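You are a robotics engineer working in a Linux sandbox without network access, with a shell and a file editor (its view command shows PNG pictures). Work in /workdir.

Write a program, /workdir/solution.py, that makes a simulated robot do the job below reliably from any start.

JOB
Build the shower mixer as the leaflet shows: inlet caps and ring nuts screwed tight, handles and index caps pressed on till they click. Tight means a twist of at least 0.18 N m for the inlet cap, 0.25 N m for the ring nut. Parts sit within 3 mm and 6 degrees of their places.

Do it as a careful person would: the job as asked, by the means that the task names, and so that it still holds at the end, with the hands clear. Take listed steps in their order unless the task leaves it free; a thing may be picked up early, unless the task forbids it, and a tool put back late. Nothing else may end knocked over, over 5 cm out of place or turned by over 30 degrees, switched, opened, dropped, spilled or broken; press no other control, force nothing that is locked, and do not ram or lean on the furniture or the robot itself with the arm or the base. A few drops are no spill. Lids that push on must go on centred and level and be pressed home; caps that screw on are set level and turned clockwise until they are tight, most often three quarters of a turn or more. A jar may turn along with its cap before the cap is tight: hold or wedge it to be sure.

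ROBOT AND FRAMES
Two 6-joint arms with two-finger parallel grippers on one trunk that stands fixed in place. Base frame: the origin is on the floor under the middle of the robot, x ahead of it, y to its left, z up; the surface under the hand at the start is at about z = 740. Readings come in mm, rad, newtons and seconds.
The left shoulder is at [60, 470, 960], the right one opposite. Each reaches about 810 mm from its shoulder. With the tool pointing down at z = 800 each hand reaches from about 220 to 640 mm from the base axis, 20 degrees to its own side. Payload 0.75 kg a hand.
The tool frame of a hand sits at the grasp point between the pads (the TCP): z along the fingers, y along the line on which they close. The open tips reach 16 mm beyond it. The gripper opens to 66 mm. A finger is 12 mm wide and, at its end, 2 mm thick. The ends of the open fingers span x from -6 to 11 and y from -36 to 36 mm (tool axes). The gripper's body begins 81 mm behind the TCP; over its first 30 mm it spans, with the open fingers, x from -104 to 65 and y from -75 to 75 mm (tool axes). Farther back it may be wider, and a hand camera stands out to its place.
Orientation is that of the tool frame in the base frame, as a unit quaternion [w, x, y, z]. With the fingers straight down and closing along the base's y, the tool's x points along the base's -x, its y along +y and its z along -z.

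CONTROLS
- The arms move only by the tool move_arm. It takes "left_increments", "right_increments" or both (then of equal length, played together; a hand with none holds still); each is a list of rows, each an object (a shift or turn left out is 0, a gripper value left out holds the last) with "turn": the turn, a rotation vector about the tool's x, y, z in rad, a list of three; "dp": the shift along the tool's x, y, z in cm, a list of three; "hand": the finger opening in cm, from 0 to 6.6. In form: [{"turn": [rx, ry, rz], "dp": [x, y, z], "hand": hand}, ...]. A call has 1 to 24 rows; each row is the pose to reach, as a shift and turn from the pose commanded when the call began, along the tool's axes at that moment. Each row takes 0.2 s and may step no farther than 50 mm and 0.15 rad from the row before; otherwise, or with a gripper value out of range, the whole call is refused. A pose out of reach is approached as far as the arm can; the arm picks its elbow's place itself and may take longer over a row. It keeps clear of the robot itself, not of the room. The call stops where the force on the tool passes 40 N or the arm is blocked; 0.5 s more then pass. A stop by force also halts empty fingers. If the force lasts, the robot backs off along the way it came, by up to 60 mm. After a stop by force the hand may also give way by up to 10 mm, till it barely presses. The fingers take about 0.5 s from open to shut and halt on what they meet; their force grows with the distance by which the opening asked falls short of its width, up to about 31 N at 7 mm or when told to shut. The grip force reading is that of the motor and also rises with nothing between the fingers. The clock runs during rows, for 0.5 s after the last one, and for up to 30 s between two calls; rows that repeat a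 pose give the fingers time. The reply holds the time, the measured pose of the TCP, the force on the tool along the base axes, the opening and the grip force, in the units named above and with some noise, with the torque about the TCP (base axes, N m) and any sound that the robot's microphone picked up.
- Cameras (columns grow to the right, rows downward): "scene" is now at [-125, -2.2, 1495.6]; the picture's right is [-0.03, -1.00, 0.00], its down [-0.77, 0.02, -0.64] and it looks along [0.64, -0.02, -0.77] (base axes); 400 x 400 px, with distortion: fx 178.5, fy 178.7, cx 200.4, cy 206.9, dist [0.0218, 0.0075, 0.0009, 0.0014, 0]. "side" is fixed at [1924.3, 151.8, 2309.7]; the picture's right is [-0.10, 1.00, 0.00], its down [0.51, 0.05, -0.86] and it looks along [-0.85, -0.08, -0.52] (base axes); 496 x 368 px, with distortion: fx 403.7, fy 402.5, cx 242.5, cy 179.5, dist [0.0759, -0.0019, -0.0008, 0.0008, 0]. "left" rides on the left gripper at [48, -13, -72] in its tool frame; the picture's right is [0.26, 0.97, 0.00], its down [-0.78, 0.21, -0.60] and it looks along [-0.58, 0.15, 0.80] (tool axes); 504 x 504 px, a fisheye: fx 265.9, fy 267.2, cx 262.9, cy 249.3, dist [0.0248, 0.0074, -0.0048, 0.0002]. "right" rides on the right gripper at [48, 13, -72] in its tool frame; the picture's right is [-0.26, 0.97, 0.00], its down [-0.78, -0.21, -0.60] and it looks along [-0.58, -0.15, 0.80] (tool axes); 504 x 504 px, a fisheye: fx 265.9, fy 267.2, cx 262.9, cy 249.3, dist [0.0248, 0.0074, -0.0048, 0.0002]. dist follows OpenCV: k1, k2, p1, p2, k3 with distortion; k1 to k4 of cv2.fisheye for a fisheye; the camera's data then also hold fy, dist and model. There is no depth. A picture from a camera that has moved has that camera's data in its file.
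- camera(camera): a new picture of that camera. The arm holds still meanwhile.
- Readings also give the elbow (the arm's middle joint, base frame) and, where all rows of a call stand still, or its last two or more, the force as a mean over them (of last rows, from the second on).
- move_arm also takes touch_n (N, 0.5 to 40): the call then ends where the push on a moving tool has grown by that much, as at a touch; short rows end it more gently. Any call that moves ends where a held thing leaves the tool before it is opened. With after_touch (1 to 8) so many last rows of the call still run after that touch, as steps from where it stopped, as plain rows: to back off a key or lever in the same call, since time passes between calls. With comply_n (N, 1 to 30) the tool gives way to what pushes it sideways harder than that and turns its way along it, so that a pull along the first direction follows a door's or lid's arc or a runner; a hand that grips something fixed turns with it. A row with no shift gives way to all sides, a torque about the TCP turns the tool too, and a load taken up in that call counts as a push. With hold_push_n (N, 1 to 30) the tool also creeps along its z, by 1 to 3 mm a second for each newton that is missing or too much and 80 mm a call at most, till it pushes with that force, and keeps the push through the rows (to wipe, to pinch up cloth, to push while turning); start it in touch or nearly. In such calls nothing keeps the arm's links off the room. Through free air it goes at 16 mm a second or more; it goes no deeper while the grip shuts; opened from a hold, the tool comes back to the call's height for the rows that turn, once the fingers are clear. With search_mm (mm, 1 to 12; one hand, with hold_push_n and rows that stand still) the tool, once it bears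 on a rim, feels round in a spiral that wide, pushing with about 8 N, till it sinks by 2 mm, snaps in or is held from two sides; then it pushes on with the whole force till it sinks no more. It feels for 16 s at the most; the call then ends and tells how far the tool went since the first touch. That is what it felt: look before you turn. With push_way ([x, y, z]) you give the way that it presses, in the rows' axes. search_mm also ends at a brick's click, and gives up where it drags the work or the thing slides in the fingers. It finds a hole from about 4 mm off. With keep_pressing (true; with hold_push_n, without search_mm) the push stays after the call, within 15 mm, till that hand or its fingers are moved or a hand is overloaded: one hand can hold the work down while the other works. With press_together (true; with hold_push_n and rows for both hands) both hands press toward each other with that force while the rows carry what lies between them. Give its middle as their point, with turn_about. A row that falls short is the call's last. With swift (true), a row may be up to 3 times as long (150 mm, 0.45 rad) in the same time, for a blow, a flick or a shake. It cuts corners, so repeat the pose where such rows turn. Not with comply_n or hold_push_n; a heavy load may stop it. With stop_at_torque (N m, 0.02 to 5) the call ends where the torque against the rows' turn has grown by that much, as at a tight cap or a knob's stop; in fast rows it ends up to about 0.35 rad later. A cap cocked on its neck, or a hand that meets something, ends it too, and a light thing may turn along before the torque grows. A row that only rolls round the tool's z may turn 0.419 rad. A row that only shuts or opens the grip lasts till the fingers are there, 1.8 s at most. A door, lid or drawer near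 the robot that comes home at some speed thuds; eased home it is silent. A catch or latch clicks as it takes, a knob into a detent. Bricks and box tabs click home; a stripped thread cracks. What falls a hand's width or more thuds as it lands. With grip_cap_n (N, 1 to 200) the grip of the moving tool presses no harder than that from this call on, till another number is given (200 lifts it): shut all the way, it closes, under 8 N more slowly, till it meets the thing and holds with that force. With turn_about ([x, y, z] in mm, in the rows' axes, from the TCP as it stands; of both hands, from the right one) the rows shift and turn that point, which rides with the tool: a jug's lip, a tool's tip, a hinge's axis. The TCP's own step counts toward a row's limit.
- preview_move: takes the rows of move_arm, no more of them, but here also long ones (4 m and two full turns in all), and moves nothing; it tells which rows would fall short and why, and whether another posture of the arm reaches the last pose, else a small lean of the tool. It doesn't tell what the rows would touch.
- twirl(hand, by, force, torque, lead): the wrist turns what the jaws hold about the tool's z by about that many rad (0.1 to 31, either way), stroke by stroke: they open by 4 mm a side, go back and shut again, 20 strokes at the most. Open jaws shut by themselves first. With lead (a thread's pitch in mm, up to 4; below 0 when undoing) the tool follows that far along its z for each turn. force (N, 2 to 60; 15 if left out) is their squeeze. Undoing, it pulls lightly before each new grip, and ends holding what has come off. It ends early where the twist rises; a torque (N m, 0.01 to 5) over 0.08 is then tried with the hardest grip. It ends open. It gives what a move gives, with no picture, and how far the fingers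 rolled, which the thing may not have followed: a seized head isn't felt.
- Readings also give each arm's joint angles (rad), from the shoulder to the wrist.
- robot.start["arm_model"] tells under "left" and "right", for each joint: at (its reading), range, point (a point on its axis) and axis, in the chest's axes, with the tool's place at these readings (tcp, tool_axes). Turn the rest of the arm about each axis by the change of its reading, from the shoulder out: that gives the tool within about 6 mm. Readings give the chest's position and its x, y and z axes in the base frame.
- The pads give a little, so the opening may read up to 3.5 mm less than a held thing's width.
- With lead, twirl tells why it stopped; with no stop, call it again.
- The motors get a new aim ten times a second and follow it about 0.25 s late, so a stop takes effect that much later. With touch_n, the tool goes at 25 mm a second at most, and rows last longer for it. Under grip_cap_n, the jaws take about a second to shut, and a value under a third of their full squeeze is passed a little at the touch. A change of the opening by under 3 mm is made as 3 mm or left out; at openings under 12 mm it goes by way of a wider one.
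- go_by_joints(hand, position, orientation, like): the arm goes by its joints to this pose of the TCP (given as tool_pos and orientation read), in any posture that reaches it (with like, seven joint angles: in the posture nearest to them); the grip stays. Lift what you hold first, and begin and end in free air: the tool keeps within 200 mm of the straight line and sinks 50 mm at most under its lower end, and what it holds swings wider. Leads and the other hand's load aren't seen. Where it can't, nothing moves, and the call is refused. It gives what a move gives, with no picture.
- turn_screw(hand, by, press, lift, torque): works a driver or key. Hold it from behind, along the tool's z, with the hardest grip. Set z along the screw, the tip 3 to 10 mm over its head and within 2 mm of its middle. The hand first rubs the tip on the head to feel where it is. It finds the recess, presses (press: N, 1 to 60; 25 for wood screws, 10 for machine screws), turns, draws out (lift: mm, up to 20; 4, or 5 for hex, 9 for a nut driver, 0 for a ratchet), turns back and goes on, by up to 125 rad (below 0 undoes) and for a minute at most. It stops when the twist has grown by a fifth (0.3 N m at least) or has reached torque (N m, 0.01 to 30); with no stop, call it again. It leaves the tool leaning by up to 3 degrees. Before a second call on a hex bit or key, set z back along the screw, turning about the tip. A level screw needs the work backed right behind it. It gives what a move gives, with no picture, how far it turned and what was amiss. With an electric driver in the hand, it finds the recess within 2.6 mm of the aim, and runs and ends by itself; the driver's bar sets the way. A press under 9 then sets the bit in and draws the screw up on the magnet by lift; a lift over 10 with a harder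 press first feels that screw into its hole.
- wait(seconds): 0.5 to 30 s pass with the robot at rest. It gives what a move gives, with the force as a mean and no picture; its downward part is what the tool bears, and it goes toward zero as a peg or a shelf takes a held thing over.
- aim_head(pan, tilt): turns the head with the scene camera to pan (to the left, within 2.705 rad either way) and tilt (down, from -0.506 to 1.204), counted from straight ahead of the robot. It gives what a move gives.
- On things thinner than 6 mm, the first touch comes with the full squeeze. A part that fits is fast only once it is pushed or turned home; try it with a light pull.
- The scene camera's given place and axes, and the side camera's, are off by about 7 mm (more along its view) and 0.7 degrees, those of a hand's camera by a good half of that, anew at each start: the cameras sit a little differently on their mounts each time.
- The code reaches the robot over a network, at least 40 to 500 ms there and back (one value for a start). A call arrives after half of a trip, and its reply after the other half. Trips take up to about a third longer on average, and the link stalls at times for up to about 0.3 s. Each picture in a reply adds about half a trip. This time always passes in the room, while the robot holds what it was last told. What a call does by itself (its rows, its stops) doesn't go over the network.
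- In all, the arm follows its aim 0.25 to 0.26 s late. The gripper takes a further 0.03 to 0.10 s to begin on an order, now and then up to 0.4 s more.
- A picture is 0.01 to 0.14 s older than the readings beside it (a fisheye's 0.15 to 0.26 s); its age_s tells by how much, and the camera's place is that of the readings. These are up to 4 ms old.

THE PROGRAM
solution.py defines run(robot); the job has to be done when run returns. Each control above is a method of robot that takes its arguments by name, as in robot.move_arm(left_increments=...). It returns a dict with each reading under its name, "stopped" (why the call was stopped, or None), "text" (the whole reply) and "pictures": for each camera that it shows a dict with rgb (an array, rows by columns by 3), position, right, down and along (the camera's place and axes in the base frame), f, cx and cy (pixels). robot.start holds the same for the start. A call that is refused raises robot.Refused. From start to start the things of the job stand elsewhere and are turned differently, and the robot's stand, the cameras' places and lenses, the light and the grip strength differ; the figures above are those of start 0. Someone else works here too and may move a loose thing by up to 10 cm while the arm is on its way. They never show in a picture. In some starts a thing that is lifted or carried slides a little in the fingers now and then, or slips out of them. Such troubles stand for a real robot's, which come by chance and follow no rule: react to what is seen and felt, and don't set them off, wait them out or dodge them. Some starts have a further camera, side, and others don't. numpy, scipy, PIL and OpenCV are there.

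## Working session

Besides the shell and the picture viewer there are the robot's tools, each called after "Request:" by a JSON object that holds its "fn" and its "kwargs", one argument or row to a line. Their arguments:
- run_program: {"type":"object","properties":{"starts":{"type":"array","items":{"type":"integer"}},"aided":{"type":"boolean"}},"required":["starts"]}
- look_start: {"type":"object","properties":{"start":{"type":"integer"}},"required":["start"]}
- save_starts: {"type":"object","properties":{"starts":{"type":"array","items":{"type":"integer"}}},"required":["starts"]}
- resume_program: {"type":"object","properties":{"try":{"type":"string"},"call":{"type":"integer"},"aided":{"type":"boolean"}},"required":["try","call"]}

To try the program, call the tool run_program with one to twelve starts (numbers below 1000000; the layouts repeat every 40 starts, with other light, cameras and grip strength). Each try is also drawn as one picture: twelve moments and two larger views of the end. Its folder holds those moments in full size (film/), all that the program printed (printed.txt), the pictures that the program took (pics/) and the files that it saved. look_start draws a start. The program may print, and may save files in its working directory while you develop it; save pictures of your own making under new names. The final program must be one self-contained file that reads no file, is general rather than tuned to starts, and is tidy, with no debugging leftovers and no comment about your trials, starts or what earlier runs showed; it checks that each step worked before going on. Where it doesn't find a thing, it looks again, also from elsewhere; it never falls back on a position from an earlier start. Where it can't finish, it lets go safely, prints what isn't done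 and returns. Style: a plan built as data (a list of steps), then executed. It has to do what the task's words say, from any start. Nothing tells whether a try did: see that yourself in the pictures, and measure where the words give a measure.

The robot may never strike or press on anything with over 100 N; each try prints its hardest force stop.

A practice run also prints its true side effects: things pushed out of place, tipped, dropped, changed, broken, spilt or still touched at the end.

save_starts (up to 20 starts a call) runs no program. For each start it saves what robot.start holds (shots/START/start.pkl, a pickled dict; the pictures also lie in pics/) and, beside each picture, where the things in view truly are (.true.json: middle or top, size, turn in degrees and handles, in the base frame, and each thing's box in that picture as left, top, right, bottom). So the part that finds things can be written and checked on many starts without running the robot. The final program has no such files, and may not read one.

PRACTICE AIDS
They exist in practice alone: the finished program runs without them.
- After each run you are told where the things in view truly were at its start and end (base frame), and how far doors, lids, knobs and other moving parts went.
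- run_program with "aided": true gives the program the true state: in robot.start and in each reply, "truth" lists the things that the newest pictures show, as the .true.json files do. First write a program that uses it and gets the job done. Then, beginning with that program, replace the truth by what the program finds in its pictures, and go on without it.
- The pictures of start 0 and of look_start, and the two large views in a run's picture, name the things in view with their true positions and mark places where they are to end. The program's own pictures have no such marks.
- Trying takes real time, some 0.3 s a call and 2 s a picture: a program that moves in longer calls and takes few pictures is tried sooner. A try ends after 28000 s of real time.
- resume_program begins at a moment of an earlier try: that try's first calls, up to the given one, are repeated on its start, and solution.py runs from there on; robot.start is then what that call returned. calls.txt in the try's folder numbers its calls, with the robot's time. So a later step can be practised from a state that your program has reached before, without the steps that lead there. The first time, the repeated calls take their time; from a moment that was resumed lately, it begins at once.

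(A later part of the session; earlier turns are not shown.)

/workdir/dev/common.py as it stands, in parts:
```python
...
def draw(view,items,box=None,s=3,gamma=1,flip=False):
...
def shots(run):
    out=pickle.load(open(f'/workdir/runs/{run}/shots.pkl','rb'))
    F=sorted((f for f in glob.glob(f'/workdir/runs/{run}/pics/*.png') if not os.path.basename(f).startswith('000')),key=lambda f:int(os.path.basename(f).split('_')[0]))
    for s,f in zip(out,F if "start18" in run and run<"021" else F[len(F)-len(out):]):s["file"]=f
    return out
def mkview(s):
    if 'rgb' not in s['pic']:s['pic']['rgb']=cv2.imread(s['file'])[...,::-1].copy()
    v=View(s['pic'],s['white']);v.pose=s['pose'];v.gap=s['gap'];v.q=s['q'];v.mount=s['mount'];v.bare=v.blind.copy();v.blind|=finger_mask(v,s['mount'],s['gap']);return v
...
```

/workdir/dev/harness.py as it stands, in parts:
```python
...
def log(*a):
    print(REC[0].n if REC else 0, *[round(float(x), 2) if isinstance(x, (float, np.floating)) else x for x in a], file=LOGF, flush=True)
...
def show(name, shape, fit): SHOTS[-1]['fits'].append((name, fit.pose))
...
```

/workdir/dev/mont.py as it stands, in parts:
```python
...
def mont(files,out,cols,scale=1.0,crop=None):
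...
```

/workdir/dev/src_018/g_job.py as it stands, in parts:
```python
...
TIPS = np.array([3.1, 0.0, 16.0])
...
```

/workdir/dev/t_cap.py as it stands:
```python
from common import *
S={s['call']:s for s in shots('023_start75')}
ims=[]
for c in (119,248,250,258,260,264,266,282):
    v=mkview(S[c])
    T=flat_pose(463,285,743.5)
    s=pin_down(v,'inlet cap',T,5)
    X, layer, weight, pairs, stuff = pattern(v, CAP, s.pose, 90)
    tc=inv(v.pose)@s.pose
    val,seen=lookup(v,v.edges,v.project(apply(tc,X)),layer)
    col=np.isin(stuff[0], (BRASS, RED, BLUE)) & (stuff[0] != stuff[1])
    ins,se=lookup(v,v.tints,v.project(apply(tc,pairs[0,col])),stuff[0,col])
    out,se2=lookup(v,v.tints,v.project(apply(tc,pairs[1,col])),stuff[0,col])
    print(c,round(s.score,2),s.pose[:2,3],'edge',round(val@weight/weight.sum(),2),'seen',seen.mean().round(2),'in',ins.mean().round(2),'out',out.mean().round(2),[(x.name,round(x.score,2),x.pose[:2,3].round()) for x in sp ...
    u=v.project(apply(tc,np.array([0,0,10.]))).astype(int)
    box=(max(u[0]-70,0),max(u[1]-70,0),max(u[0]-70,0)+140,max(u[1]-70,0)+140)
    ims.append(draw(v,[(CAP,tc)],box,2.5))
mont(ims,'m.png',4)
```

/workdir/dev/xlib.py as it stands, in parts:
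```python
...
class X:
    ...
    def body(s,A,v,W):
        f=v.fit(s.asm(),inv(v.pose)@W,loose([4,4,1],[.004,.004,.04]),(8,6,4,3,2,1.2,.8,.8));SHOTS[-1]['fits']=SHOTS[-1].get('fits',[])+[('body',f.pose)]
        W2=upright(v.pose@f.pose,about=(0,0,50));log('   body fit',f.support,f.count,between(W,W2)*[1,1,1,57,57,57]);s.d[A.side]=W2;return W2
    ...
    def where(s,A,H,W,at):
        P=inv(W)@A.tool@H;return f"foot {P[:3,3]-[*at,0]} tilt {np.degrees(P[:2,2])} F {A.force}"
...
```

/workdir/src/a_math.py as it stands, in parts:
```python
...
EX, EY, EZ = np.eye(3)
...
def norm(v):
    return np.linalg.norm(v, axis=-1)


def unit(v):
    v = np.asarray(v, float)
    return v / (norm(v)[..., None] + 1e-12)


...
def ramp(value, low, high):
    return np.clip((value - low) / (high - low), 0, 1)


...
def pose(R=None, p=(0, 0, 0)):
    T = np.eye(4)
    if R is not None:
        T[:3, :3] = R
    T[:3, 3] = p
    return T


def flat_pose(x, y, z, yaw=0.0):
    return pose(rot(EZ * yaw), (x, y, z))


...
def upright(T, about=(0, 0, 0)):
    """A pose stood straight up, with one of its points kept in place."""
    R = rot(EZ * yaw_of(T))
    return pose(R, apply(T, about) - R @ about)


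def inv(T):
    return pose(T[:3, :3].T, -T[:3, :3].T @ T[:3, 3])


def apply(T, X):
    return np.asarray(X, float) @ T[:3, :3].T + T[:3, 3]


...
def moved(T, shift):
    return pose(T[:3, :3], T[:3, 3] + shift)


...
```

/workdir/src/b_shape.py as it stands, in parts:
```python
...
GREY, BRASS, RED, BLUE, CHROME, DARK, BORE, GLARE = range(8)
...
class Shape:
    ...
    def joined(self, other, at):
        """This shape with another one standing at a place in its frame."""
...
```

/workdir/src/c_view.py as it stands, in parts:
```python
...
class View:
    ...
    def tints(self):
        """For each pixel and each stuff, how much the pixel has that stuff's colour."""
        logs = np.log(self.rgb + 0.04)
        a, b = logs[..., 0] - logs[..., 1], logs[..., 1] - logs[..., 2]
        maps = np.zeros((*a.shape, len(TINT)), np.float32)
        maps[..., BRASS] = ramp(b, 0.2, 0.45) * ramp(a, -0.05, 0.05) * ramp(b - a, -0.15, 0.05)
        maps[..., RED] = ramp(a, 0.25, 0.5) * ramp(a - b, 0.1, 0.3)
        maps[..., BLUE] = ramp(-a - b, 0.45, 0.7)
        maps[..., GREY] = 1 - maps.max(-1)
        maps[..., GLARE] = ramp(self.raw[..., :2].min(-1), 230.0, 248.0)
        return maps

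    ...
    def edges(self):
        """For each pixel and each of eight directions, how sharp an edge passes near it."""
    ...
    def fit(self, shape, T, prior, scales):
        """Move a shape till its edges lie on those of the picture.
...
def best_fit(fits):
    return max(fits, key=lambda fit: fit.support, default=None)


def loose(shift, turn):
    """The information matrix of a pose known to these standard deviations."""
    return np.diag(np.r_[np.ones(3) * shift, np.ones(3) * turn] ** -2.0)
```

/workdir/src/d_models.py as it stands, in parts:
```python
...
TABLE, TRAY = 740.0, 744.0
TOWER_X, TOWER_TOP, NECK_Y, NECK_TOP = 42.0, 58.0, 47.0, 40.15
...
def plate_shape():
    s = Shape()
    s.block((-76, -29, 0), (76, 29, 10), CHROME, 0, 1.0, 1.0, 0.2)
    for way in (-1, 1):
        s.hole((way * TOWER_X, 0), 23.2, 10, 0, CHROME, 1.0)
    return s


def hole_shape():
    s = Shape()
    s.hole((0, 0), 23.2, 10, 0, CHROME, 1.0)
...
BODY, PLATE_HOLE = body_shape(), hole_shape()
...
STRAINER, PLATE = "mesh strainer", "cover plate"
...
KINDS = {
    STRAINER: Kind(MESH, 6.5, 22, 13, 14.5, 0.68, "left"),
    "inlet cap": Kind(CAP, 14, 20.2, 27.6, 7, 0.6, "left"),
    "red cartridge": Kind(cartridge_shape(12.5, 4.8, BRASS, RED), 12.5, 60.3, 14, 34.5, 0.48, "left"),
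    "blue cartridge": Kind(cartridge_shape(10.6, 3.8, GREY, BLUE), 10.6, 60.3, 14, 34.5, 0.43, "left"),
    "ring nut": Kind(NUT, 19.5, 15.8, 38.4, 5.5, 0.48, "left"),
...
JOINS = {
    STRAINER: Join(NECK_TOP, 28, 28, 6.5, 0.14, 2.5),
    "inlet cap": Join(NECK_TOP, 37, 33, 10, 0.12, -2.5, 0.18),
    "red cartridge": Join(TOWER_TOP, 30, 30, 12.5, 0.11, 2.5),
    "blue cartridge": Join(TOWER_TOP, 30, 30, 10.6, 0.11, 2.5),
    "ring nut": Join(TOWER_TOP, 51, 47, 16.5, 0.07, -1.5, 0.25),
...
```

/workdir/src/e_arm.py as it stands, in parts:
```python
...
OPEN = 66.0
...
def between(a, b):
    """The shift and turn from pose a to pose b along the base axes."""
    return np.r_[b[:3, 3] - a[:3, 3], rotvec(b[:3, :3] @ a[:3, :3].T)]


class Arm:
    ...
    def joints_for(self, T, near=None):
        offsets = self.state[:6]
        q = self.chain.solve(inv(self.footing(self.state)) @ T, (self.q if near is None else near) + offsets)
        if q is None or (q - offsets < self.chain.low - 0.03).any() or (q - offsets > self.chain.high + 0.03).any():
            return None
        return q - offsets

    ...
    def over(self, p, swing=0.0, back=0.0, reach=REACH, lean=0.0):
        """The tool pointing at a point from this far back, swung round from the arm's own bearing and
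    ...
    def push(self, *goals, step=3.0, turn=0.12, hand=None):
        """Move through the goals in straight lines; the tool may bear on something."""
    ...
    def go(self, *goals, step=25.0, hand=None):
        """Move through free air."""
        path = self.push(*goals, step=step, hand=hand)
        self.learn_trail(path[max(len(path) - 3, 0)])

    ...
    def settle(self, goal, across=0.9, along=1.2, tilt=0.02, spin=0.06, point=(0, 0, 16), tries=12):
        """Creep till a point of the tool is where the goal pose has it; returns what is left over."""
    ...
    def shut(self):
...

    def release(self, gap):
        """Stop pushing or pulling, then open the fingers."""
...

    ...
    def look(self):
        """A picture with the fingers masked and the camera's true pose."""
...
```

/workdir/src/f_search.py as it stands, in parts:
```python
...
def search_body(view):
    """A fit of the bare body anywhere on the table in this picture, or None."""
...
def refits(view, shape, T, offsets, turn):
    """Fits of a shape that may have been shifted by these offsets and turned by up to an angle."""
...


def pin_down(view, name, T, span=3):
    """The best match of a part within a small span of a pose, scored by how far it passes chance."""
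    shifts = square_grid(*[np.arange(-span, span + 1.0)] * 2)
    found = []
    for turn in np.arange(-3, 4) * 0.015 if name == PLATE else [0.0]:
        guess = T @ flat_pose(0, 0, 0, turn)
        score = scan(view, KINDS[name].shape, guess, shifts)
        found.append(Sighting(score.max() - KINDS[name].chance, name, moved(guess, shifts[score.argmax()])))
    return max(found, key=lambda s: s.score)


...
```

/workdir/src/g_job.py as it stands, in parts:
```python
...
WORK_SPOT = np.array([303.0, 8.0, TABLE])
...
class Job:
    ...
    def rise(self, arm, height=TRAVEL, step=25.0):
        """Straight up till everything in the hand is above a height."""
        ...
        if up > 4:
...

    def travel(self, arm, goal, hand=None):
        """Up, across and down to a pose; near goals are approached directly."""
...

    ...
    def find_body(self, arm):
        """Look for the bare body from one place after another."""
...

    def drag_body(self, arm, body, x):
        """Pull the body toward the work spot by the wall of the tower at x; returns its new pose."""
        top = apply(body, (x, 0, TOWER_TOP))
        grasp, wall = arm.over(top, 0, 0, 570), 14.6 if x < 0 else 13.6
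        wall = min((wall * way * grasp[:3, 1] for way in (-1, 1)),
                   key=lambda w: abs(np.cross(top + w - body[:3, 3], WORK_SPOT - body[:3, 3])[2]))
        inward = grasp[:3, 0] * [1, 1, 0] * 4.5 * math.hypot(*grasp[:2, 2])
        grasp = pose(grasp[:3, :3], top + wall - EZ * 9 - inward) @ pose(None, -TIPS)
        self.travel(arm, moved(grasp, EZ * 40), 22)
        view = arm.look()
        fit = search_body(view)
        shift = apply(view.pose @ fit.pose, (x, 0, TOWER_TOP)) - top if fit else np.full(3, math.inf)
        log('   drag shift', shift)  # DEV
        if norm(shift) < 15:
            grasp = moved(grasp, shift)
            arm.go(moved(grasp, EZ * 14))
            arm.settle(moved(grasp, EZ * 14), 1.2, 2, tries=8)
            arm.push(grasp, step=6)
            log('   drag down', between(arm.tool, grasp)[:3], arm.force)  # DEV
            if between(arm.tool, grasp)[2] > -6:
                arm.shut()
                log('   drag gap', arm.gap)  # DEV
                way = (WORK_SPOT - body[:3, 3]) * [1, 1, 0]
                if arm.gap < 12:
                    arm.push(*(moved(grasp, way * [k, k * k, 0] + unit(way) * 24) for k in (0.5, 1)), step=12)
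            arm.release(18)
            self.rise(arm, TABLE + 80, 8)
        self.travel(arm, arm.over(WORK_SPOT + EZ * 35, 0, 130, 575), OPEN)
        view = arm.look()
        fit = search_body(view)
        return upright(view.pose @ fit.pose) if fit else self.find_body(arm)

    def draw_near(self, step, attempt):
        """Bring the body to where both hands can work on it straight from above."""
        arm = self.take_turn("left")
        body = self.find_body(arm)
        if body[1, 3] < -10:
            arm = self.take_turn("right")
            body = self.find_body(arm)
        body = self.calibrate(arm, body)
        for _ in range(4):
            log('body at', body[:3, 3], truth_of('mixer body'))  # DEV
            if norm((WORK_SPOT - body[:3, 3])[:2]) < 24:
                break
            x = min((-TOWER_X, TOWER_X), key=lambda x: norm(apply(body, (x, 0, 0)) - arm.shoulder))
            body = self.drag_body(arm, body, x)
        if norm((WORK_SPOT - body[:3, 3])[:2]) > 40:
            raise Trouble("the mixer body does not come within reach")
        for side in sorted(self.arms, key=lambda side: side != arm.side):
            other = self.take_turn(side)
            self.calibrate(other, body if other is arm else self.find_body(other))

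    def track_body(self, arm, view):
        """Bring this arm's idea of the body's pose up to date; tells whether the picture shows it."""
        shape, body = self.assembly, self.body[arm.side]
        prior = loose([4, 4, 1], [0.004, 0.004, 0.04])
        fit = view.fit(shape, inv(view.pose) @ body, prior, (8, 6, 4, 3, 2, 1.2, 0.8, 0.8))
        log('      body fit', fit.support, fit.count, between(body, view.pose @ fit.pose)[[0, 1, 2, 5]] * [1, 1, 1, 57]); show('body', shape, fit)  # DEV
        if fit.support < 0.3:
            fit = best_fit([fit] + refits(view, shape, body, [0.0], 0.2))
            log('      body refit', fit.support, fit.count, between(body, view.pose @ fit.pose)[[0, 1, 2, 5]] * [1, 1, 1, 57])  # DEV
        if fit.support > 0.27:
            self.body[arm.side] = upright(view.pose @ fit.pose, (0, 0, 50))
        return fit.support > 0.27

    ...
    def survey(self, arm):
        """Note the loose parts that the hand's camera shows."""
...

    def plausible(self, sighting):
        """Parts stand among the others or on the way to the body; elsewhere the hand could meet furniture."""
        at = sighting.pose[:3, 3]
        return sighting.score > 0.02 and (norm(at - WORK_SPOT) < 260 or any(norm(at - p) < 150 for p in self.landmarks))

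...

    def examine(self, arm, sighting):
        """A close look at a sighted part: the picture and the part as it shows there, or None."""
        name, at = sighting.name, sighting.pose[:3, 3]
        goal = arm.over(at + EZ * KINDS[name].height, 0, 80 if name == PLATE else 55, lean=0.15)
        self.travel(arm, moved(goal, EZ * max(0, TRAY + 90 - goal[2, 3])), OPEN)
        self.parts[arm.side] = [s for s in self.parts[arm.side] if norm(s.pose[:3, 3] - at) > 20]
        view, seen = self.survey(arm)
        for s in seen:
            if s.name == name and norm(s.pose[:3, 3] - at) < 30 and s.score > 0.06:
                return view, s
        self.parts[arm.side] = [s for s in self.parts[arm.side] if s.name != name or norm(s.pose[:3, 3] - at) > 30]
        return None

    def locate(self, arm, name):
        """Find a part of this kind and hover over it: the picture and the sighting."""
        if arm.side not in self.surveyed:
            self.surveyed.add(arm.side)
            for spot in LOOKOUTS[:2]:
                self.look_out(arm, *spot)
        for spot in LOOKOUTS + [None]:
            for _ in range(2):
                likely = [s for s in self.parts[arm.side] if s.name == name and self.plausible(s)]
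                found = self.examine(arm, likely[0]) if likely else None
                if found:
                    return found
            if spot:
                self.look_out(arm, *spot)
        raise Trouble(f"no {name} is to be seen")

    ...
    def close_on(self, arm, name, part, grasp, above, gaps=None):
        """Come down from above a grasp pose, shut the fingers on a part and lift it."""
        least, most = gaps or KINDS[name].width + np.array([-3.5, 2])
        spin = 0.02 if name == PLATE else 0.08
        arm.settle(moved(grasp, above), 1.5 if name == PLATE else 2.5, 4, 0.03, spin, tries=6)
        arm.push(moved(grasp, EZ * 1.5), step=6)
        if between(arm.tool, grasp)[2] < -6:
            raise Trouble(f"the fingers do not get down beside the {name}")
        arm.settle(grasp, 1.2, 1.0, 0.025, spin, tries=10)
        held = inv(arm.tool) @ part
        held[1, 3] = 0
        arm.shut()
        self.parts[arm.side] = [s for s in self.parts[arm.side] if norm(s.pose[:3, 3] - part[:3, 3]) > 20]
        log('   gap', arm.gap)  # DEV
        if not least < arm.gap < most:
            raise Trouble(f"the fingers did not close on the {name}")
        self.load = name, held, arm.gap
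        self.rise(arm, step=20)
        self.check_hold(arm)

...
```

View /workdir/dev/m.png

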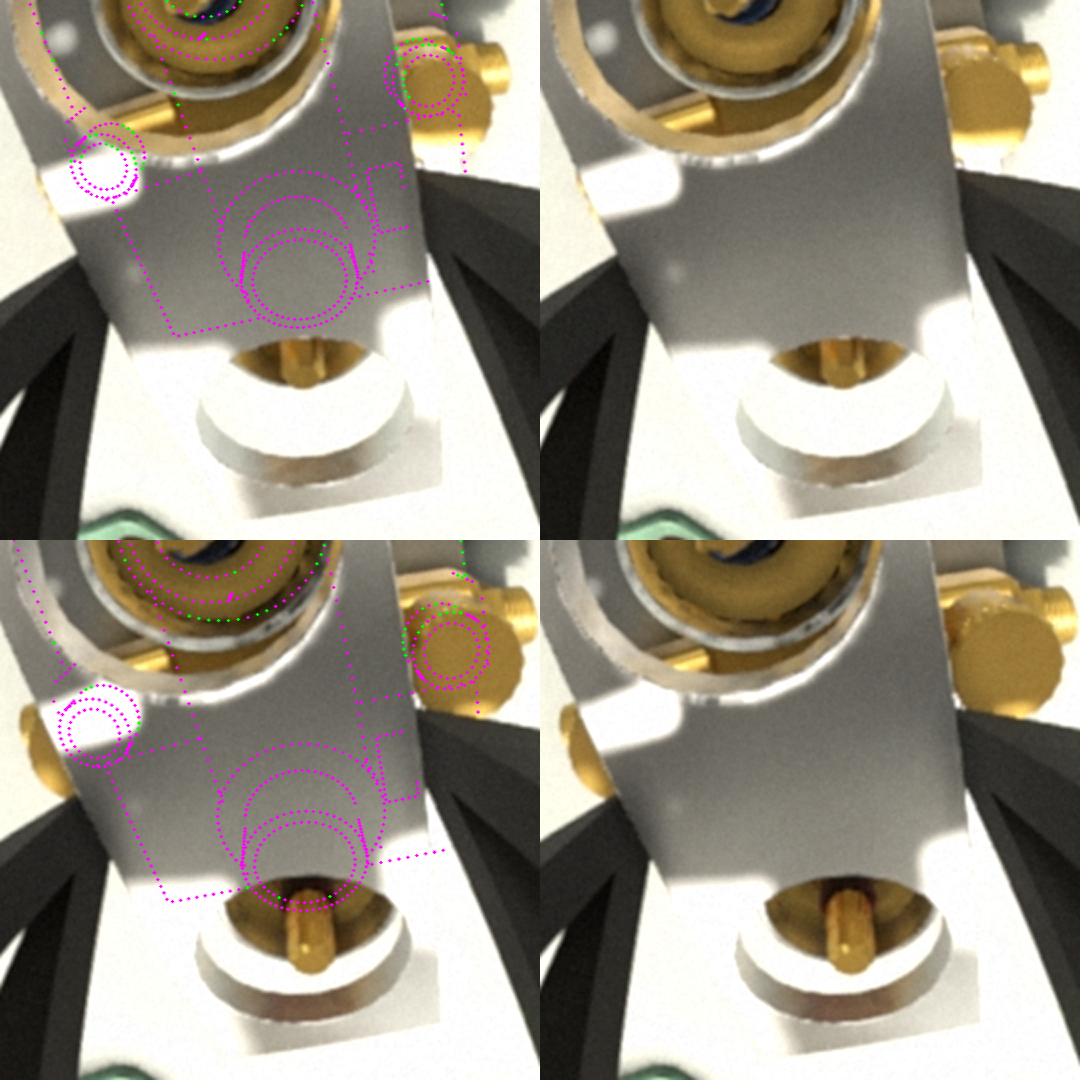

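```bash
cd /workdir && cat src/b_shape.py && cat dev/harness.py
```

```text
# ---------------------------------------------------------------- shapes

GREY, BRASS, RED, BLUE, CHROME, DARK, BORE, GLARE = range(8)
TINT = np.array([[0, 0, 0], [.65, .1, -.75], [.82, -.41, -.41], [-.7, -.05, .75], [0, 0, 0], [0, 0, 0],
                 [.65, .1, -.75], [0, 0, 0]])


class Shape:
    """A rigid thing as solids that hide what is behind them and as samples along its edges.

    An edge sample is a point on the core of a rounded edge, with its tangent, the normals of the
    two faces that meet there, the radius of the rounding, its stuff, and how well it shows as an
    outline and as a crease."""

    def __init__(self):
        self.edges = np.zeros((0, 17))
        self.rods, self.blocks = [], []

    def add(self, core, tangent, n1, n2, radius, stuff, outline, crease, kind=0):
        rows = np.zeros((len(core), 17))
        rows[:, 0:3], rows[:, 3:6], rows[:, 6:9], rows[:, 9:12] = core, tangent, n1, n2
        rows[:, 12:17] = radius, stuff, outline, crease, kind
        self.edges = np.vstack([self.edges, rows])

    def line(self, a, b, n1, n2, radius, stuff, outline, crease, kind=0, step=2.5):
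        a, b = np.array(a, float), np.array(b, float)
        n = max(2, int(norm(b - a) / step))
        core = a + np.outer((np.arange(n) + .5) / n, b - a)
        self.add(core, unit(b - a), n1, n2, radius, stuff, outline, crease, kind)

    def ring(self, at, r, z, face, side, radius, stuff, outline, crease, kind=0):
        """A circular edge between a face looking up (+1) or down and a wall looking out (+1) or in."""
        n = int(np.clip(r * 3.5, 24, 64))
        a = np.arange(n) * 2 * math.pi / n
        out = np.c_[np.cos(a), np.sin(a), np.zeros(n)]
        core = np.array([at[0], at[1], z - face * radius]) + out * (r - side * radius)
        self.add(core, np.cross(EZ, out), EZ * face, out * side, radius, stuff, outline, crease, kind)

    def rod(self, at, r, z0, z1, stuff, fillet=0.0, top=0.5, sides=1.0, foot=1.0, seam=0.0):
        self.rods.append((at[0], at[1], r, z0, z1, stuff))
        self.ring(at, r, z1, 1, 1, fillet, stuff, 1.0 if top else 0.0, top)
        if foot:
            self.ring(at, r, z0, -1, 1, min(fillet, 0.5), stuff, foot, 0)
        if seam:
            self.ring(at, r, z0, 1, 1, 0, stuff, 0, seam)
        if sides and z1 - z0 > 3:
            for way in (1, -1):
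                self.line((*at, z0 + 1), (*at, z1 - 1), EX, EX, r, stuff, sides, 0, way, 1.5)

    def hole(self, at, r, z, fillet, stuff, weight):
        self.ring(at, r, z, 1, -1, fillet, stuff, weight, weight, 2)

    def block(self, lo, hi, stuff, fillet=0.0, outline=1.0, crease=0.0, foot=1.0):
        lo, hi = np.array(lo, float), np.array(hi, float)
        self.blocks.append((*lo, *hi, stuff))
        ends = {-1: lo + fillet, 1: hi - fillet}
        for k in range(3):
            i, j = (k + 1) % 3, (k + 2) % 3
            for si in (-1, 1):
                for sj in (-1, 1):
                    a, b = ends[-1].copy(), ends[1].copy()
                    a[i], a[j] = b[i], b[j] = ends[si][i], ends[sj][j]
                    low = (i == 2 and si < 0) or (j == 2 and sj < 0)
                    if b[k] - a[k] > 6:
                        self.line(a, b, np.eye(3)[i] * si, np.eye(3)[j] * sj, fillet, stuff,
                                  outline * (foot if low else 1), 0 if low else crease, step=3.5)

    def patch(self, x0, x1, y0, y1, z, stuff, weight):
        corners = [(x0, y0, z), (x1, y0, z), (x1, y1, z), (x0, y1, z)]
        for k in range(4):
            a, b = np.array(corners[k]), np.array(corners[(k + 1) % 4])
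            self.line(a, b, EZ, np.cross(unit(b - a), EZ), 0, stuff, weight, weight, 3, 2.0)

    def joined(self, other, at):
        """This shape with another one standing at a place in its frame."""
        s = Shape()
        rows = other.edges.copy()
        rows[:, :3] += at
        s.edges = np.vstack([self.edges, rows])
        s.rods = self.rods + [(x + at[0], y + at[1], r, z0 + at[2], z1 + at[2], stuff)
                              for x, y, r, z0, z1, stuff in other.rods]
        s.blocks = self.blocks + [(*(np.array(b[:3]) + at), *(np.array(b[3:6]) + at), b[6]) for b in other.blocks]
        return s

    def cast(self, eye, rays):
        """How far each ray from the eye goes till it meets a solid, and that solid's stuff."""
        depths, stuffs = [np.full((len(rays), 1), 1e6)], [-1]
        d = np.where(np.abs(rays) < 1e-9, 1e-9, rays)
        if self.rods:
            x, y, r, z0, z1, stuff = np.array(self.rods).T
            ox, oy = eye[0] - x, eye[1] - y
            a = (d[:, 0] ** 2 + d[:, 1] ** 2)[:, None]
            b = d[:, :1] * ox + d[:, 1:2] * oy
            disc = b * b - a * (ox * ox + oy * oy - r * r)
            root = np.sqrt(np.maximum(disc, 0))
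            t0, t1 = (z0 - eye[2]) / d[:, 2:], (z1 - eye[2]) / d[:, 2:]
            near = np.maximum((-b - root) / a, np.minimum(t0, t1))
            far = np.minimum((-b + root) / a, np.maximum(t0, t1))
            depths.append(np.where((disc > 0) & (near < far) & (near > 0), near, 2e6))
            stuffs += list(stuff)
        if self.blocks:
            B = np.array(self.blocks)
            t0, t1 = (B[:, :3] - eye) / d[:, None], (B[:, 3:6] - eye) / d[:, None]
            near, far = np.minimum(t0, t1).max(2), np.maximum(t0, t1).min(2)
            depths.append(np.where((near < far) & (near > 0), near, 2e6))
            stuffs += list(B[:, 6])
        depths = np.hstack(depths)
        return depths.min(1), np.array(stuffs, int)[depths.argmin(1)]

    def contour(self, eye):
        """The edges that show from the eye: points, outward normals, weights, stuff inside and outside."""
        E = self.edges
        core, tangent, n1, n2 = E[:, 0:3], E[:, 3:6], E[:, 6:9], E[:, 9:12]
        radius, stuff, outline, crease, kind = E[:, 12:17].T
        v = unit(eye - core)
        across = unit(np.cross(tangent, v))
        f1, f2 = dot(n1, v), dot(n2, v)
        wall = np.abs(kind) == 1
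        rim = ((f1 > 0) != (f2 > 0)) & (kind != 3) | wall
        both = (f1 > 0) & ((f2 > 0) | (kind == 3)) & ~wall
        out = across * np.where(wall, kind, np.sign(dot(across, np.where(rim[:, None], n1 + n2, n2))))[:, None]
        lean = (radius / norm(eye - core))[:, None]
        X = core + radius[:, None] * np.where(rim[:, None], out * np.sqrt(1 - lean ** 2) + v * lean, unit(n1 + n2))
        weight = np.where(rim, outline, np.where(both, crease, 0))
        keep = weight > 0
        X, out, weight, stuff, kind, rim = X[keep], out[keep], weight[keep], stuff[keep], kind[keep], rim[keep]
        reach = norm(X - eye)
        probe = X + out * np.where(rim & (kind < 2), 1.5, 0)[:, None]
        depth, behind = self.cast(eye, unit(probe - eye))
        seen = depth > reach - 1.2
        behind = np.where(kind < 2, np.where(rim, behind, stuff), np.where((kind == 2) & (stuff == BRASS), BORE, GREY))
        return X[seen], out[seen], weight[seen], stuff[seen].astype(int), behind[seen].astype(int)



import pickle, time, os
np.set_printoptions(suppress=True, linewidth=250, precision=1)
LOGF = open('log.txt', 'w'); SHOTS = []; TAG = ['']; PLAYS = []; REC = []; RESUME = {}; KNOWN = {}
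def log(*a):
    print(REC[0].n if REC else 0, *[round(float(x), 2) if isinstance(x, (float, np.floating)) else x for x in a], file=LOGF, flush=True)
class Rec:
    def __init__(s, robot): s.r = robot; s.start = robot.start; s.Refused = robot.Refused; s.n = 0; s.truth = {}; s.note(robot.start)
    def note(s, r):
        s.last = r; s.clock = r['clock'] if 'clock' in r else s.clock
        seen = {}
        for t in r.get('truth') or []: seen.setdefault(t['name'], []).append(t)
        s.truth.update(seen)
        for name, ts in seen.items():
            if name not in KINDS and name != 'mixer body' and 'tray' not in name: continue
            for t in ts:
                old = KNOWN.setdefault(name, [])
                if not any(norm(np.array(t['centre']) - c) < 5 for c in old):
                    if len(old) >= (2 if name in ('mesh strainer', 'inlet cap', 'ring nut', 'chrome sleeve') else 1) and (t['foot_top_z'][0] < 750 or name not in KINDS): log('MOVED', name, t['centre'], t['foot_top_z'], 'tilt', t['tilt'], 'from', old[0])
                    if t['foot_top_z'][0] < 750 or name not in KINDS: old.append(np.array(t['centre']))
    def __getattr__(s, name):
        f = getattr(s.r, name)
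        def g(**kw):
            s.n += 1; r = f(**kw); s.note(r)
            if name != 'camera':
                extra = [l for l in r['text'].split('\n') if not l.startswith(('clock', 'left', 'right', 'chest', 'head', 'stops so far'))]
                if extra or r['stopped']: log('   CALL', name, {k: v for k, v in kw.items() if k in ('stop_at_torque',)}, '|', ' / '.join(extra)[:200])
            return r
        return g
_look = Arm.look
def _rec_look(self):
    v = _look(self)
    pic = {k: x for k, x in self.robot.last['pictures'][self.side].items() if k != 'rgb'}
    SHOTS.append(dict(pic=pic, truth=self.robot.last.get('truth'), pose=v.pose, gap=v.gap, white=v.white, mount=self.mount, side=self.side, tag=TAG[0], call=self.robot.n, q=v.q, fits=[], built=list(BUILT), body=JOB[0].body.get(self.side)))
    return v
Arm.look = _rec_look
BUILT = []; JOB = []
def show(name, shape, fit): SHOTS[-1]['fits'].append((name, fit.pose))
_send = Arm.send
def _rec_send(self, rows, aim, **o):
    r = _send(self, rows, aim, **o)
    PLAYS.append(dict(side=self.side, aim=aim.copy(), q=self.q.copy(), F=self.force.copy(), M=self.moment.copy(), J=self.chain.forward(self.q)[1], tool=self.tool, tag=TAG[0], call=self.robot.n, stopped=self.stopped, gap=self.gap, o=o, clock=self.robot.clock, trail=self.trail.copy()))
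    return r
Arm.send = _rec_send
def true_pose(t): return flat_pose(t['centre'][0], t['centre'][1], t['foot_top_z'][0], math.radians(t['yaw']))
def truth_of(name): return [(t['centre'], t['yaw']) for t in REC[0].truth.get(name, [])]
def relation(step):
    T = REC[0].truth
    if not step.at or 'mixer body' not in T or step.part not in T: return ''
    B = true_pose(T['mixer body'][0]); p = apply(B, (*step.at, 0))
    t = min(T[step.part], key=lambda t: norm(t['centre'][:2] - p[:2]))
    return f"TRUE off {apply(inv(B), t['centre'])[:2] - step.at} z {np.array(t['foot_top_z']) - 740} tilt {t['tilt']} yaw {t['yaw']} body {B[:2, 3]} {math.degrees(yaw_of(B)):.0f}"
def peek(arm, step):
    if REC[0].truth: arm.look(); log('      peek', relation(step))
def dev_begin(job, left):
    robot = REC[0]; JOB.append(job)
    if RESUME:
        D = RESUME
        robot.n = D['n']; robot.truth = D['truth']
        for side, a in D['arms'].items():
            arm = job.arms[side]; arm.__dict__.update({k: v for k, v in a.items() if k != 'chain'}); arm.chain.__dict__.update(a['chain'])
        job.body = D['body']; job.surveyed = D['surveyed']; job.landmarks = D['landmarks']; job.parts = {k: [Sighting(*s) for s in v] for k, v in D['parts'].items()}
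        left = PLAN[D['done']:]; job.built = PLAN[1:D['done']]; BUILT[:] = [(s.part, s.at) for s in job.built]
    TAG[0] = left[0].part
    return job, left
def dev_step(job, step, left):
    robot = REC[0]; robot.wait(seconds=0.5); done = len(PLAN) - len(left); BUILT[:] = [(s.part, s.at) for s in job.built]
    D = dict(start={k: v for k, v in robot.start.items() if k != 'truth'}, n=robot.n, truth=robot.truth, clock=robot.clock, done=done, body=job.body, surveyed=job.surveyed, landmarks=job.landmarks, parts={k: [tuple(s) for s in v] for k, v in job.parts.items()},
             arms={k: {**{a: b for a, b in v.__dict__.items() if a != 'robot'}, 'chain': v.chain.__dict__} for k, v in job.arms.items()})
    pickle.dump(D, open(f'ck_{done}.pkl', 'wb'))
    log('DONE', done, step.part, 't=%.0f' % robot.clock, relation(step))
    TAG[0] = left[0].part if left else 'end'
    if done >= STOP_AFTER: left.clear()
RESUME_FILES = []; STOP_AFTER = 99
_run = run
def run(robot):
    REC.append(Rec(robot))
    if robot.start['clock'] > 0.5:
        RESUME.update(min((pickle.load(open(f, 'rb')) for f in RESUME_FILES), key=lambda D: abs(D['clock'] - robot.start['clock']))); REC[0].start = RESUME['start']
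    try: _run(REC[0])
    except Exception:
        import traceback; log(traceback.format_exc()); print(traceback.format_exc()[-400:])
    pickle.dump(PLAYS, open('plays.pkl', 'wb')); pickle.dump(SHOTS, open('shots.pkl', 'wb'))
```

```bash
cd /workdir && cp -r src dev/src_023 && python3 - <<'EOF'
import re
p='src/b_shape.py'; s=open(p).read()
s=s.replace("self.rods, self.blocks = [], []","self.rods, self.blocks, self.windows = [], [], []")
s=s.replace("""            near, far = np.minimum(t0, t1).max(2), np.maximum(t0, t1).min(2)
            depths.append(np.where((near < far) & (near > 0), near, 2e6))
""","""            near, far = np.minimum(t0, t1).max(2), np.maximum(t0, t1).min(2)
            hit = (near < far) & (near > 0)
            for *at, r in self.windows:
                hit &= np.maximum(*(norm(eye[:2] + t[..., None] * d[:, None, :2] - at) for t in (near, far))) > r
            depths.append(np.where(hit, near, 2e6))
""")
s=s.replace('''    """A rigid thing as solids that hide what is behind them and as samples along its edges.
''','''    """A rigid thing as samples along its edges and as solids that hide what is behind them: upright
    rods, and blocks with round windows.
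''')
open(p,'w').write(s)
p='src/d_models.py'; s=open(p).read()
s=s.replace("""        s.hole((way * TOWER_X, 0), 23.2, 10, 0, CHROME, 1.0)
    return s


def hole""","""        s.hole((way * TOWER_X, 0), 23.2, 10, 0, CHROME, 1.0)
        s.windows.append((way * TOWER_X, 0, 23.2))
    return s


def hole""")
open(p,'w').write(s)
EOF
cd dev && cat > t_plate.py <<'EOF'
from common import *
rng=np.random.default_rng(0)
def asm(built):
    sh=BODY
    for n,at in built: sh=sh.joined(KINDS[n].shape,np.array([*at,JOINS[n].home]))
    return sh
P=KINDS[PLATE].shape; W=list(P.windows)
ims=[]
for run in sorted(os.path.basename(r) for r in glob.glob('../runs/02[013]_start*')):
    if not os.path.exists(f'../runs/{run}/shots.pkl'): continue
    S=[s for s in shots(run) if s['tag']==PLATE and [n for n,_ in s['fits']]==[PLATE,'body'] and s['gap']<60]
    if not S: continue
    for s in S[:2]:
        v=mkview(s); v.in_front=[(P,s['fits'][0][1])]; sh=asm(s['built']); body=S[0]['body']
        row=[]
        for win in ([],W):
            P.windows=win; res=[]
            for k,d in enumerate([(0,0),(3,0),(-3,0),(0,3),(0,-3)]):
                f=v.fit(sh,inv(v.pose)@body@flat_pose(*d,0),loose([4,4,1],[0.004,0.004,0.04]),(8,6,4,3,2,1.2,0.8,0.8))
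                res.append((f.support,f.count,*(inv(body)@v.pose@f.pose)[:2,3]))
                if k==0 and win and run.endswith('69'): ims.append(draw(v,[(sh,f.pose)],(60,0,460,400),1.5))
            res=np.array(res); row.append(f"sup {res[0,0]:.2f} n {res[0,1]:3.0f} d {res[0,2]:5.1f} {res[0,3]:5.1f} spread {np.ptp(res[:,2]):4.1f} {np.ptp(res[:,3]):4.1f}")
        print(run,s['call'],' | '.join(row))
mont(ims,'m.png',2)
EOF
python3 t_plate.py
```

```text
020_start13 800 sup 0.67 n  95 d   1.4  -0.5 spread  0.1  0.0 | sup 0.57 n 463 d   0.6  -0.3 spread  0.0  0.0
020_start13 802 sup 0.54 n 158 d   0.8  -0.7 spread  0.1  0.0 | sup 0.55 n 483 d   0.6  -0.6 spread  0.0  0.0
020_start14 847 sup 0.58 n  93 d   0.3   0.4 spread  4.7  1.1 | sup 0.54 n 432 d   0.3   0.4 spread  0.0  0.0
020_start14 849 sup 0.47 n 157 d   0.0   0.5 spread  0.1  0.0 | sup 0.49 n 423 d   0.3   0.5 spread  0.0  0.0
020_start15 807 sup 0.76 n 102 d  -0.1  -0.2 spread  0.1  0.0 | sup 0.59 n 422 d  -0.0  -0.3 spread  0.0  0.0
020_start15 809 sup 0.65 n 169 d   0.0  -0.2 spread  0.1  0.0 | sup 0.60 n 441 d  -0.2  -0.2 spread  0.0  0.0
020_start17 795 sup 0.55 n  95 d   0.7  -0.7 spread  0.2  0.0 | sup 0.53 n 447 d   0.7  -0.6 spread  0.0  0.0
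020_start17 797 sup 0.46 n 159 d   0.6  -0.3 spread  0.1  0.0 | sup 0.48 n 475 d   0.7  -0.5 spread  0.0  0.0
020_start19 735 sup 0.75 n  97 d   0.3   0.2 spread  0.1  0.0 | sup 0.54 n 455 d   0.1   0.0 spread  0.0  0.0
020_start19 737 sup 0.55 n 164 d   0.2   0.1 spread  0.1  0.0 | sup 0.56 n 471 d  -0.1  -0.0 spread  0.0  0.0
020_start2 794 sup 0.72 n  81 d   0.5  -0.4 spread  0.1  0.0 | sup 0.54 n 429 d   0.2  -0.5 spread  0.0  0.0
020_start2 796 sup 0.63 n 151 d   0.1  -0.4 spread  0.1  0.0 | sup 0.56 n 457 d   0.0  -0.4 spread  0.0  0.0
020_start20 770 sup 0.59 n  84 d  -0.2   0.5 spread  4.6  0.4 | sup 0.56 n 448 d   0.1   0.7 spread  0.0  0.0
020_start20 772 sup 0.56 n 150 d  -0.3   0.8 spread  0.0  0.0 | sup 0.52 n 460 d  -0.1   0.9 spread  0.0  0.0
020_start23 836 sup 0.76 n  93 d  -0.2   0.2 spread  0.1  0.1 | sup 0.51 n 400 d  -0.4   0.2 spread  0.0  0.0
020_start23 838 sup 0.70 n 105 d  -0.1  -0.0 spread  0.6  0.2 | sup 0.50 n 425 d  -0.4  -0.3 spread  0.0  0.0
020_start7 792 sup 0.70 n  94 d  -0.4  -0.1 spread  0.1  0.0 | sup 0.47 n 452 d  -0.2  -0.1 spread  0.0  0.0
020_start7 794 sup 0.55 n 157 d  -0.3  -0.1 spread  0.0  0.0 | sup 0.50 n 475 d  -0.0  -0.1 spread  0.0  0.0
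021_start0 836 sup 0.73 n 109 d   0.2  -1.1 spread  0.1  0.0 | sup 0.58 n 454 d  -0.2  -1.0 spread  0.0  0.0
021_start0 838 sup 0.58 n 174 d   0.6  -0.9 spread  0.0  0.0 | sup 0.57 n 460 d   0.0  -0.9 spread  0.0  0.0
021_start16 813 sup 0.67 n 105 d  -0.1   0.2 spread  0.1  0.0 | sup 0.56 n 428 d  -0.1   0.1 spread  0.0  0.0
021_start16 815 sup 0.61 n 162 d  -0.1   0.3 spread  0.0  0.0 | sup 0.59 n 449 d  -0.3   0.3 spread  0.0  0.0
021_start18 826 sup 0.67 n  92 d   0.5   0.1 spread  0.1  0.0 | sup 0.55 n 437 d   0.5  -0.0 spread  0.0  0.1
021_start18 828 sup 0.62 n 113 d   0.6   0.4 spread  0.0  0.0 | sup 0.58 n 437 d   0.5   0.3 spread  0.0  0.0
021_start21 776 sup 0.74 n  88 d  -0.8  -0.6 spread  0.1  0.0 | sup 0.53 n 445 d  -0.3  -0.5 spread  0.0  0.0
021_start21 778 sup 0.67 n 105 d  -0.1  -0.1 spread  0.7  0.3 | sup 0.52 n 474 d  -0.2  -0.2 spread  0.0  0.0
021_start24 864 sup 0.73 n 105 d  -0.8   0.9 spread  0.1  0.0 | sup 0.61 n 474 d  -0.6   0.9 spread  0.0  0.0
021_start24 866 sup 0.58 n 178 d  -0.7   1.1 spread  0.0  0.0 | sup 0.58 n 488 d  -0.7   1.2 spread  0.0  0.0
021_start25 818 sup 0.70 n 112 d  -0.7  -0.8 spread  0.1  0.0 | sup 0.57 n 487 d  -0.4  -0.7 spread  0.0  0.0
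021_start25 820 sup 0.65 n 147 d  -0.9  -1.0 spread  0.0  0.0 | sup 0.56 n 519 d  -0.4  -1.0 spread  0.0  0.0
021_start28 787 sup 0.67 n 105 d   0.2   0.2 spread  0.1  0.0 | sup 0.52 n 449 d   0.4   0.1 spread  0.0  0.0
021_start28 789 sup 0.58 n 164 d  -0.3   0.2 spread  0.0  0.0 | sup 0.54 n 446 d  -0.0   0.2 spread  0.0  0.0
021_start31 787 sup 0.66 n  92 d   0.3   0.3 spread  0.1  0.0 | sup 0.56 n 451 d   0.4   0.2 spread  0.0  0.0
021_start31 789 sup 0.65 n 102 d   0.5   0.3 spread  2.5  0.5 | sup 0.56 n 481 d   0.4   0.3 spread  0.0  0.0
021_start4 862 sup 0.65 n  91 d  -0.2  -0.2 spread  0.7  0.1 | sup 0.52 n 413 d  -0.1  -0.2 spread  0.0  0.0
021_start4 864 sup 0.52 n 163 d   0.3  -0.3 spread  0.2  0.0 | sup 0.54 n 387 d  -0.2  -0.2 spread  0.0  0.0
021_start8 753 sup 0.69 n  86 d   0.7   0.5 spread  0.1  0.0 | sup 0.59 n 462 d   0.4   0.6 spread  0.0  0.0
021_start8 755 sup 0.52 n 152 d   0.2   0.7 spread  0.2  0.1 | sup 0.58 n 476 d   0.0   0.7 spread  0.0  0.0
023_start66 798 sup 0.69 n 102 d   0.2  -0.4 spread  0.1  0.0 | sup 0.55 n 454 d   0.1  -0.4 spread  0.0  0.0
023_start66 800 sup 0.59 n 133 d   0.0  -0.4 spread  0.6  0.2 | sup 0.53 n 459 d  -0.2  -0.3 spread  0.0  0.0
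023_start69 772 sup 0.45 n  82 d   4.5  -0.2 spread  4.7  0.9 | sup 0.52 n 434 d  -0.3   0.6 spread  0.0  0.0
023_start69 774 sup 0.36 n  94 d   2.6   1.2 spread  6.5  1.5 | sup 0.49 n 448 d  -0.2   0.5 spread  0.0  0.0
023_start72 771 sup 0.67 n  88 d   0.4  -0.6 spread  4.6  0.5 | sup 0.53 n 448 d   0.3  -0.7 spread  0.0  0.0
023_start72 773 sup 0.50 n 151 d   0.3  -0.7 spread  0.0  0.0 | sup 0.52 n 435 d   0.0  -0.7 spread  0.0  0.0
023_start75 833 sup 0.71 n  98 d   0.8  -0.4 spread  0.2  0.1 | sup 0.61 n 470 d   0.6  -0.4 spread  0.0  0.0
023_start75 835 sup 0.59 n 170 d   0.9  -0.2 spread  0.1  0.0 | sup 0.59 n 423 d   0.4  -0.4 spread  0.0  0.0
023_start76 806 sup 0.68 n 106 d   0.2  -0.0 spread  0.1  0.0 | sup 0.57 n 442 d   0.3  -0.1 spread  0.0  0.0
023_start76 808 sup 0.63 n 171 d  -0.1  -0.3 spread  0.0  0.0 | sup 0.58 n 451 d   0.3  -0.2 spread  0.0  0.0
023_start77 880 sup 0.65 n 101 d  -0.2  -0.1 spread  0.9  0.2 | sup 0.50 n 445 d  -0.2  -0.2 spread  0.0  0.0
023_start77 882 sup 0.55 n 172 d   0.1  -0.3 spread  0.1  0.1 | sup 0.51 n 460 d  -0.2  -0.3 spread  0.0  0.0
```

```bash
cd /workdir && python3 - <<'EOF'
p='src/c_view.py'; s=open(p).read()
s=s.replace("""        maps[..., GLARE] = ramp(self.raw[..., :2].min(-1), 230.0, 248.0)
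""","""        bright = self.raw[..., :2].min(-1)
        maps[..., GLARE] = ramp(bright / (np.percentile(bright, 99.9) + 1), 0.88, 0.95)
""")
open(p,'w').write(s)
p='src/g_job.py'; s=open(p).read()
old=s[s.index("    def drag_body("):s.index("    def draw_near(")]
new='''    def drag_body(self, arm, body, x):
        """Pull the body toward the work spot by the wall of the tower at x; returns its new pose."""
        top = apply(body, (x, 0, TOWER_TOP))
        grasp, wall = arm.over(top, 0, 0, 570), 14.6 if x < 0 else 13.6
        wall = min((wall * way * grasp[:3, 1] for way in (-1, 1)),
                   key=lambda w: abs(np.cross(top + w - body[:3, 3], WORK_SPOT - body[:3, 3])[2]))
        inward = grasp[:3, 0] * [1, 1, 0] * 4.5 * math.hypot(*grasp[:2, 2])
        grasp = pose(grasp[:3, :3], top + wall - EZ * 9 - inward) @ pose(None, -TIPS)
        self.travel(arm, moved(grasp, EZ * 40), 22)
        view = arm.look()
        fit = follow_body(view, BODY, body)
        shift = apply(view.pose @ fit.pose, (x, 0, TOWER_TOP)) - top
        log('   drag shift', shift, fit.support)  # DEV
        if fit.support > 0.4 and norm(shift) < 15:
            grasp = moved(grasp, shift)
            arm.go(moved(grasp, EZ * 14))
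            arm.settle(moved(grasp, EZ * 14), 1.2, 2, tries=8)
            arm.push(grasp, step=6)
            log('   drag down', between(arm.tool, grasp)[:3], arm.force)  # DEV
            if between(arm.tool, grasp)[2] > -6:
                arm.shut()
                log('   drag gap', arm.gap)  # DEV
                way = (WORK_SPOT - body[:3, 3]) * [1, 1, 0]
                if arm.gap < 12:
                    arm.push(*(moved(grasp, way * [k, k * k, 0] + unit(way) * 24) for k in (0.5, 1)), step=12)
            arm.release(18)
            self.rise(arm, TABLE + 80, 8)
        self.travel(arm, arm.over(WORK_SPOT + EZ * 35, 0, 130, 575), OPEN)
        view = arm.look()
        fit = search_body(view)
        return upright(view.pose @ fit.pose) if fit else self.find_body(arm)

'''
s=s.replace(old,new)
old=s[s.index("        shape, body = self.assembly, self.body[arm.side]\n        prior"):s.index("        if fit.support > 0.27:")]
new='''        shape, body = self.assembly, self.body[arm.side]
        fit = follow_body(view, shape, body)
        log('      body fit', fit.support, fit.count, between(body, view.pose @ fit.pose)[[0, 1, 2, 5]] * [1, 1, 1, 57]); show('body', shape, fit)  # DEV
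'''
s=s.replace(old,new)
old=s[s.index("    def examine("):s.index("    def locate(")]
new='''    def examine(self, arm, sighting):
        """A close look at a sighted part: the picture and the part as it shows there, or None. Glare can
        hide a part, so one that was sighted plainly is looked for from other sides too."""
        name, at = sighting.name, sighting.pose[:3, 3]
        for swing in (0, 0.9, -0.9) if sighting.score > 0.15 else (0,):
            goal = arm.over(at + EZ * KINDS[name].height, swing, 80 if name == PLATE else 55, lean=0.15)
            if arm.joints_for(goal) is None:
                continue
            self.travel(arm, moved(goal, EZ * max(0, TRAY + 90 - goal[2, 3])), OPEN)
            self.forget(arm, at, 20)
            view, seen = self.survey(arm)
            for s in seen:
                if s.name == name and norm(s.pose[:3, 3] - at) < 30 and s.score > 0.06:
                    return view, s
        self.parts[arm.side] = [s for s in self.parts[arm.side] if s.name != name or norm(s.pose[:3, 3] - at) > 30]
        return None

'''
s=s.replace(old,new)
s=s.replace('''    def plausible(self, sighting):''','''    def forget(self, arm, at, within):
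        self.parts[arm.side] = [s for s in self.parts[arm.side] if norm(s.pose[:3, 3] - at) > within]

    def plausible(self, sighting):''')
s=s.replace("""        self.parts[arm.side] = [s for s in self.parts[arm.side] if norm(s.pose[:3, 3] - part[:3, 3]) > 20]
""","""        self.forget(arm, part[:3, 3], 20)
""")
open(p,'w').write(s)
p='src/f_search.py'; s=open(p).read()
s=s.replace('''def pin_down(view''','''def follow_body(view, shape, T):
    """A fit of the body, as far as it is built, at or near the pose where it was last seen."""
    prior = loose([4, 4, 1], [0.004, 0.004, 0.04])
    fit = view.fit(shape, inv(view.pose) @ T, prior, (8, 6, 4, 3, 2, 1.2, 0.8, 0.8))
    return fit if fit.support > 0.3 else best_fit([fit] + refits(view, shape, T, [0.0], 0.2))


def pin_down(view''')
open(p,'w').write(s)
EOF
cd dev && python3 t_cap.py | cut -c1-60; sed -n 288,300p ../src/g_job.py; grep -h "TROUBLE" ../runs/02[013]_start*/log.txt | cut -d' ' -f2- | cut -c1-120 | sort | uniq -c | sort -rn | head -40
```

```text
119 0.27 [463. 286.] edge 0.84 seen 1.0 in 0.91 out 0.0 [('i
248 0.24 [464. 284.] edge 0.84 seen 1.0 in 0.26 out 0.0 [('i
250 0.21 [462. 284.] edge 0.97 seen 1.0 in 0.23 out 0.0 [('i
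258 0.28 [464. 285.] edge 0.94 seen 1.0 in 0.82 out 0.0 [('i
260 0.22 [464. 284.] edge 0.87 seen 1.0 in 0.27 out 0.0 [('i
264 0.24 [462. 284.] edge 0.96 seen 1.0 in 0.36 out 0.0 [('i
266 0.24 [463. 284.] edge 0.87 seen 1.0 in 0.18 out 0.0 [('i
282 0.26 [464. 284.] edge 0.88 seen 1.0 in 0.27 out 0.0 [('i
        log('   part fit', fit.support, part[:3, 3]); show(name, kind.shape, fit)  # DEV
        grasp, gap = self.plan_grasp(arm, name, part, attempt, by_web)
        above = EZ * (kind.height - kind.hold + 12)
        arm.go(moved(grasp, above + EZ * 12), moved(grasp, above), step=15, hand=gap)
        view = arm.look()
        prior = np.linalg.inv(np.linalg.inv(fit.info + prior) + np.linalg.inv(loose([1.5, 1.5, 0.5], 0.003)))
        fit = view.fit(kind.shape, inv(view.pose) @ part, prior, (5, 3, 2, 1.5, 1, 1))
        log('   part fit', fit.support, (view.pose @ fit.pose - part)[:3, 3], 'lean', math.acos(-grasp[2, 2]), 'swing', wrap(yaw_of(grasp) - math.pi - arm.bearing(grasp[:3, 3]))); show(name, kind.shape, fit)  # DEV
        if fit.support < 0.3:
            raise Trouble(f"the {name} is no longer where it was")
        now = upright(view.pose @ fit.pose)
        self.close_on(arm, name, now, now @ inv(part) @ grasp, above, (36, 48) if by_web else None)

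      4 TROUBLE the mixer body does not come within reach 
      2 TROUBLE no inlet cap is to be seen TRUE off [  0.7 -94. ] z [33. 54.] tilt 0 yaw -148.0 body [321.  18.] 113
      1 TROUBLE the ring nut is no longer where it was TRUE off [ -24.8 -421.7] z [ 4. 20.] tilt 0 yaw -90.0 body [305.  29.] 15
      1 TROUBLE the right arm was stopped: stopped in row 7 (right hand): the held thing left the tool; the commanded pose is no
      1 TROUBLE the red index cap is no longer where it was TRUE off [261.5 256.5] z [ 4. 15.] tilt 0 yaw -79.0 body [309.  23.]
      1 TROUBLE the red index cap is no longer where it was TRUE off [239.7 131.5] z [ 4. 15.] tilt 0 yaw -81.0 body [305.   6.]
      1 TROUBLE the mesh strainer is no longer where it was TRUE off [200.6 420.6] z [ 4. 26.] tilt 0 yaw -94.0 body [316.  36.]
      1 TROUBLE the mesh strainer is no longer where it was TRUE off [-251.7 -381.6] z [ 4. 26.] tilt 0 yaw -81.0 body [303.   6
      1 TROUBLE the mesh strainer is no longer where it was TRUE off [ -51.9 -249.6] z [ 4. 26.] tilt 0 yaw -90.0 body [315.  -3
      1 TROUBLE the left arm was stopped: stopped in row 6 (left hand): the held thing left the tool; the commanded pose is now 
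      1 TROUBLE the left arm was stopped: stopped in row 15 (left hand): the force on the tool passed its limit at 40 N (the rea
      1 TROUBLE the inlet cap sits too high TRUE off [-3.1  4.6] z [34. 63.] tilt 12 yaw -120.0 body [314.  -2.] 162
      1 TROUBLE the inlet cap is no longer where it was TRUE off [ -0.2 -93.3] z [33. 54.] tilt 0 yaw -142.0 body [286.   5.] -1
      1 TROUBLE the cover plate does not go on TRUE off [ 7.6 -0.8] z [76. 87.] tilt 1 yaw 163.0 body [294.   1.] 163
      1 TROUBLE the blue handle is no longer where it was TRUE off [-293.4  349. ] z [ 4. 35.] tilt 0 yaw -88.0 body [305.   8.]
```

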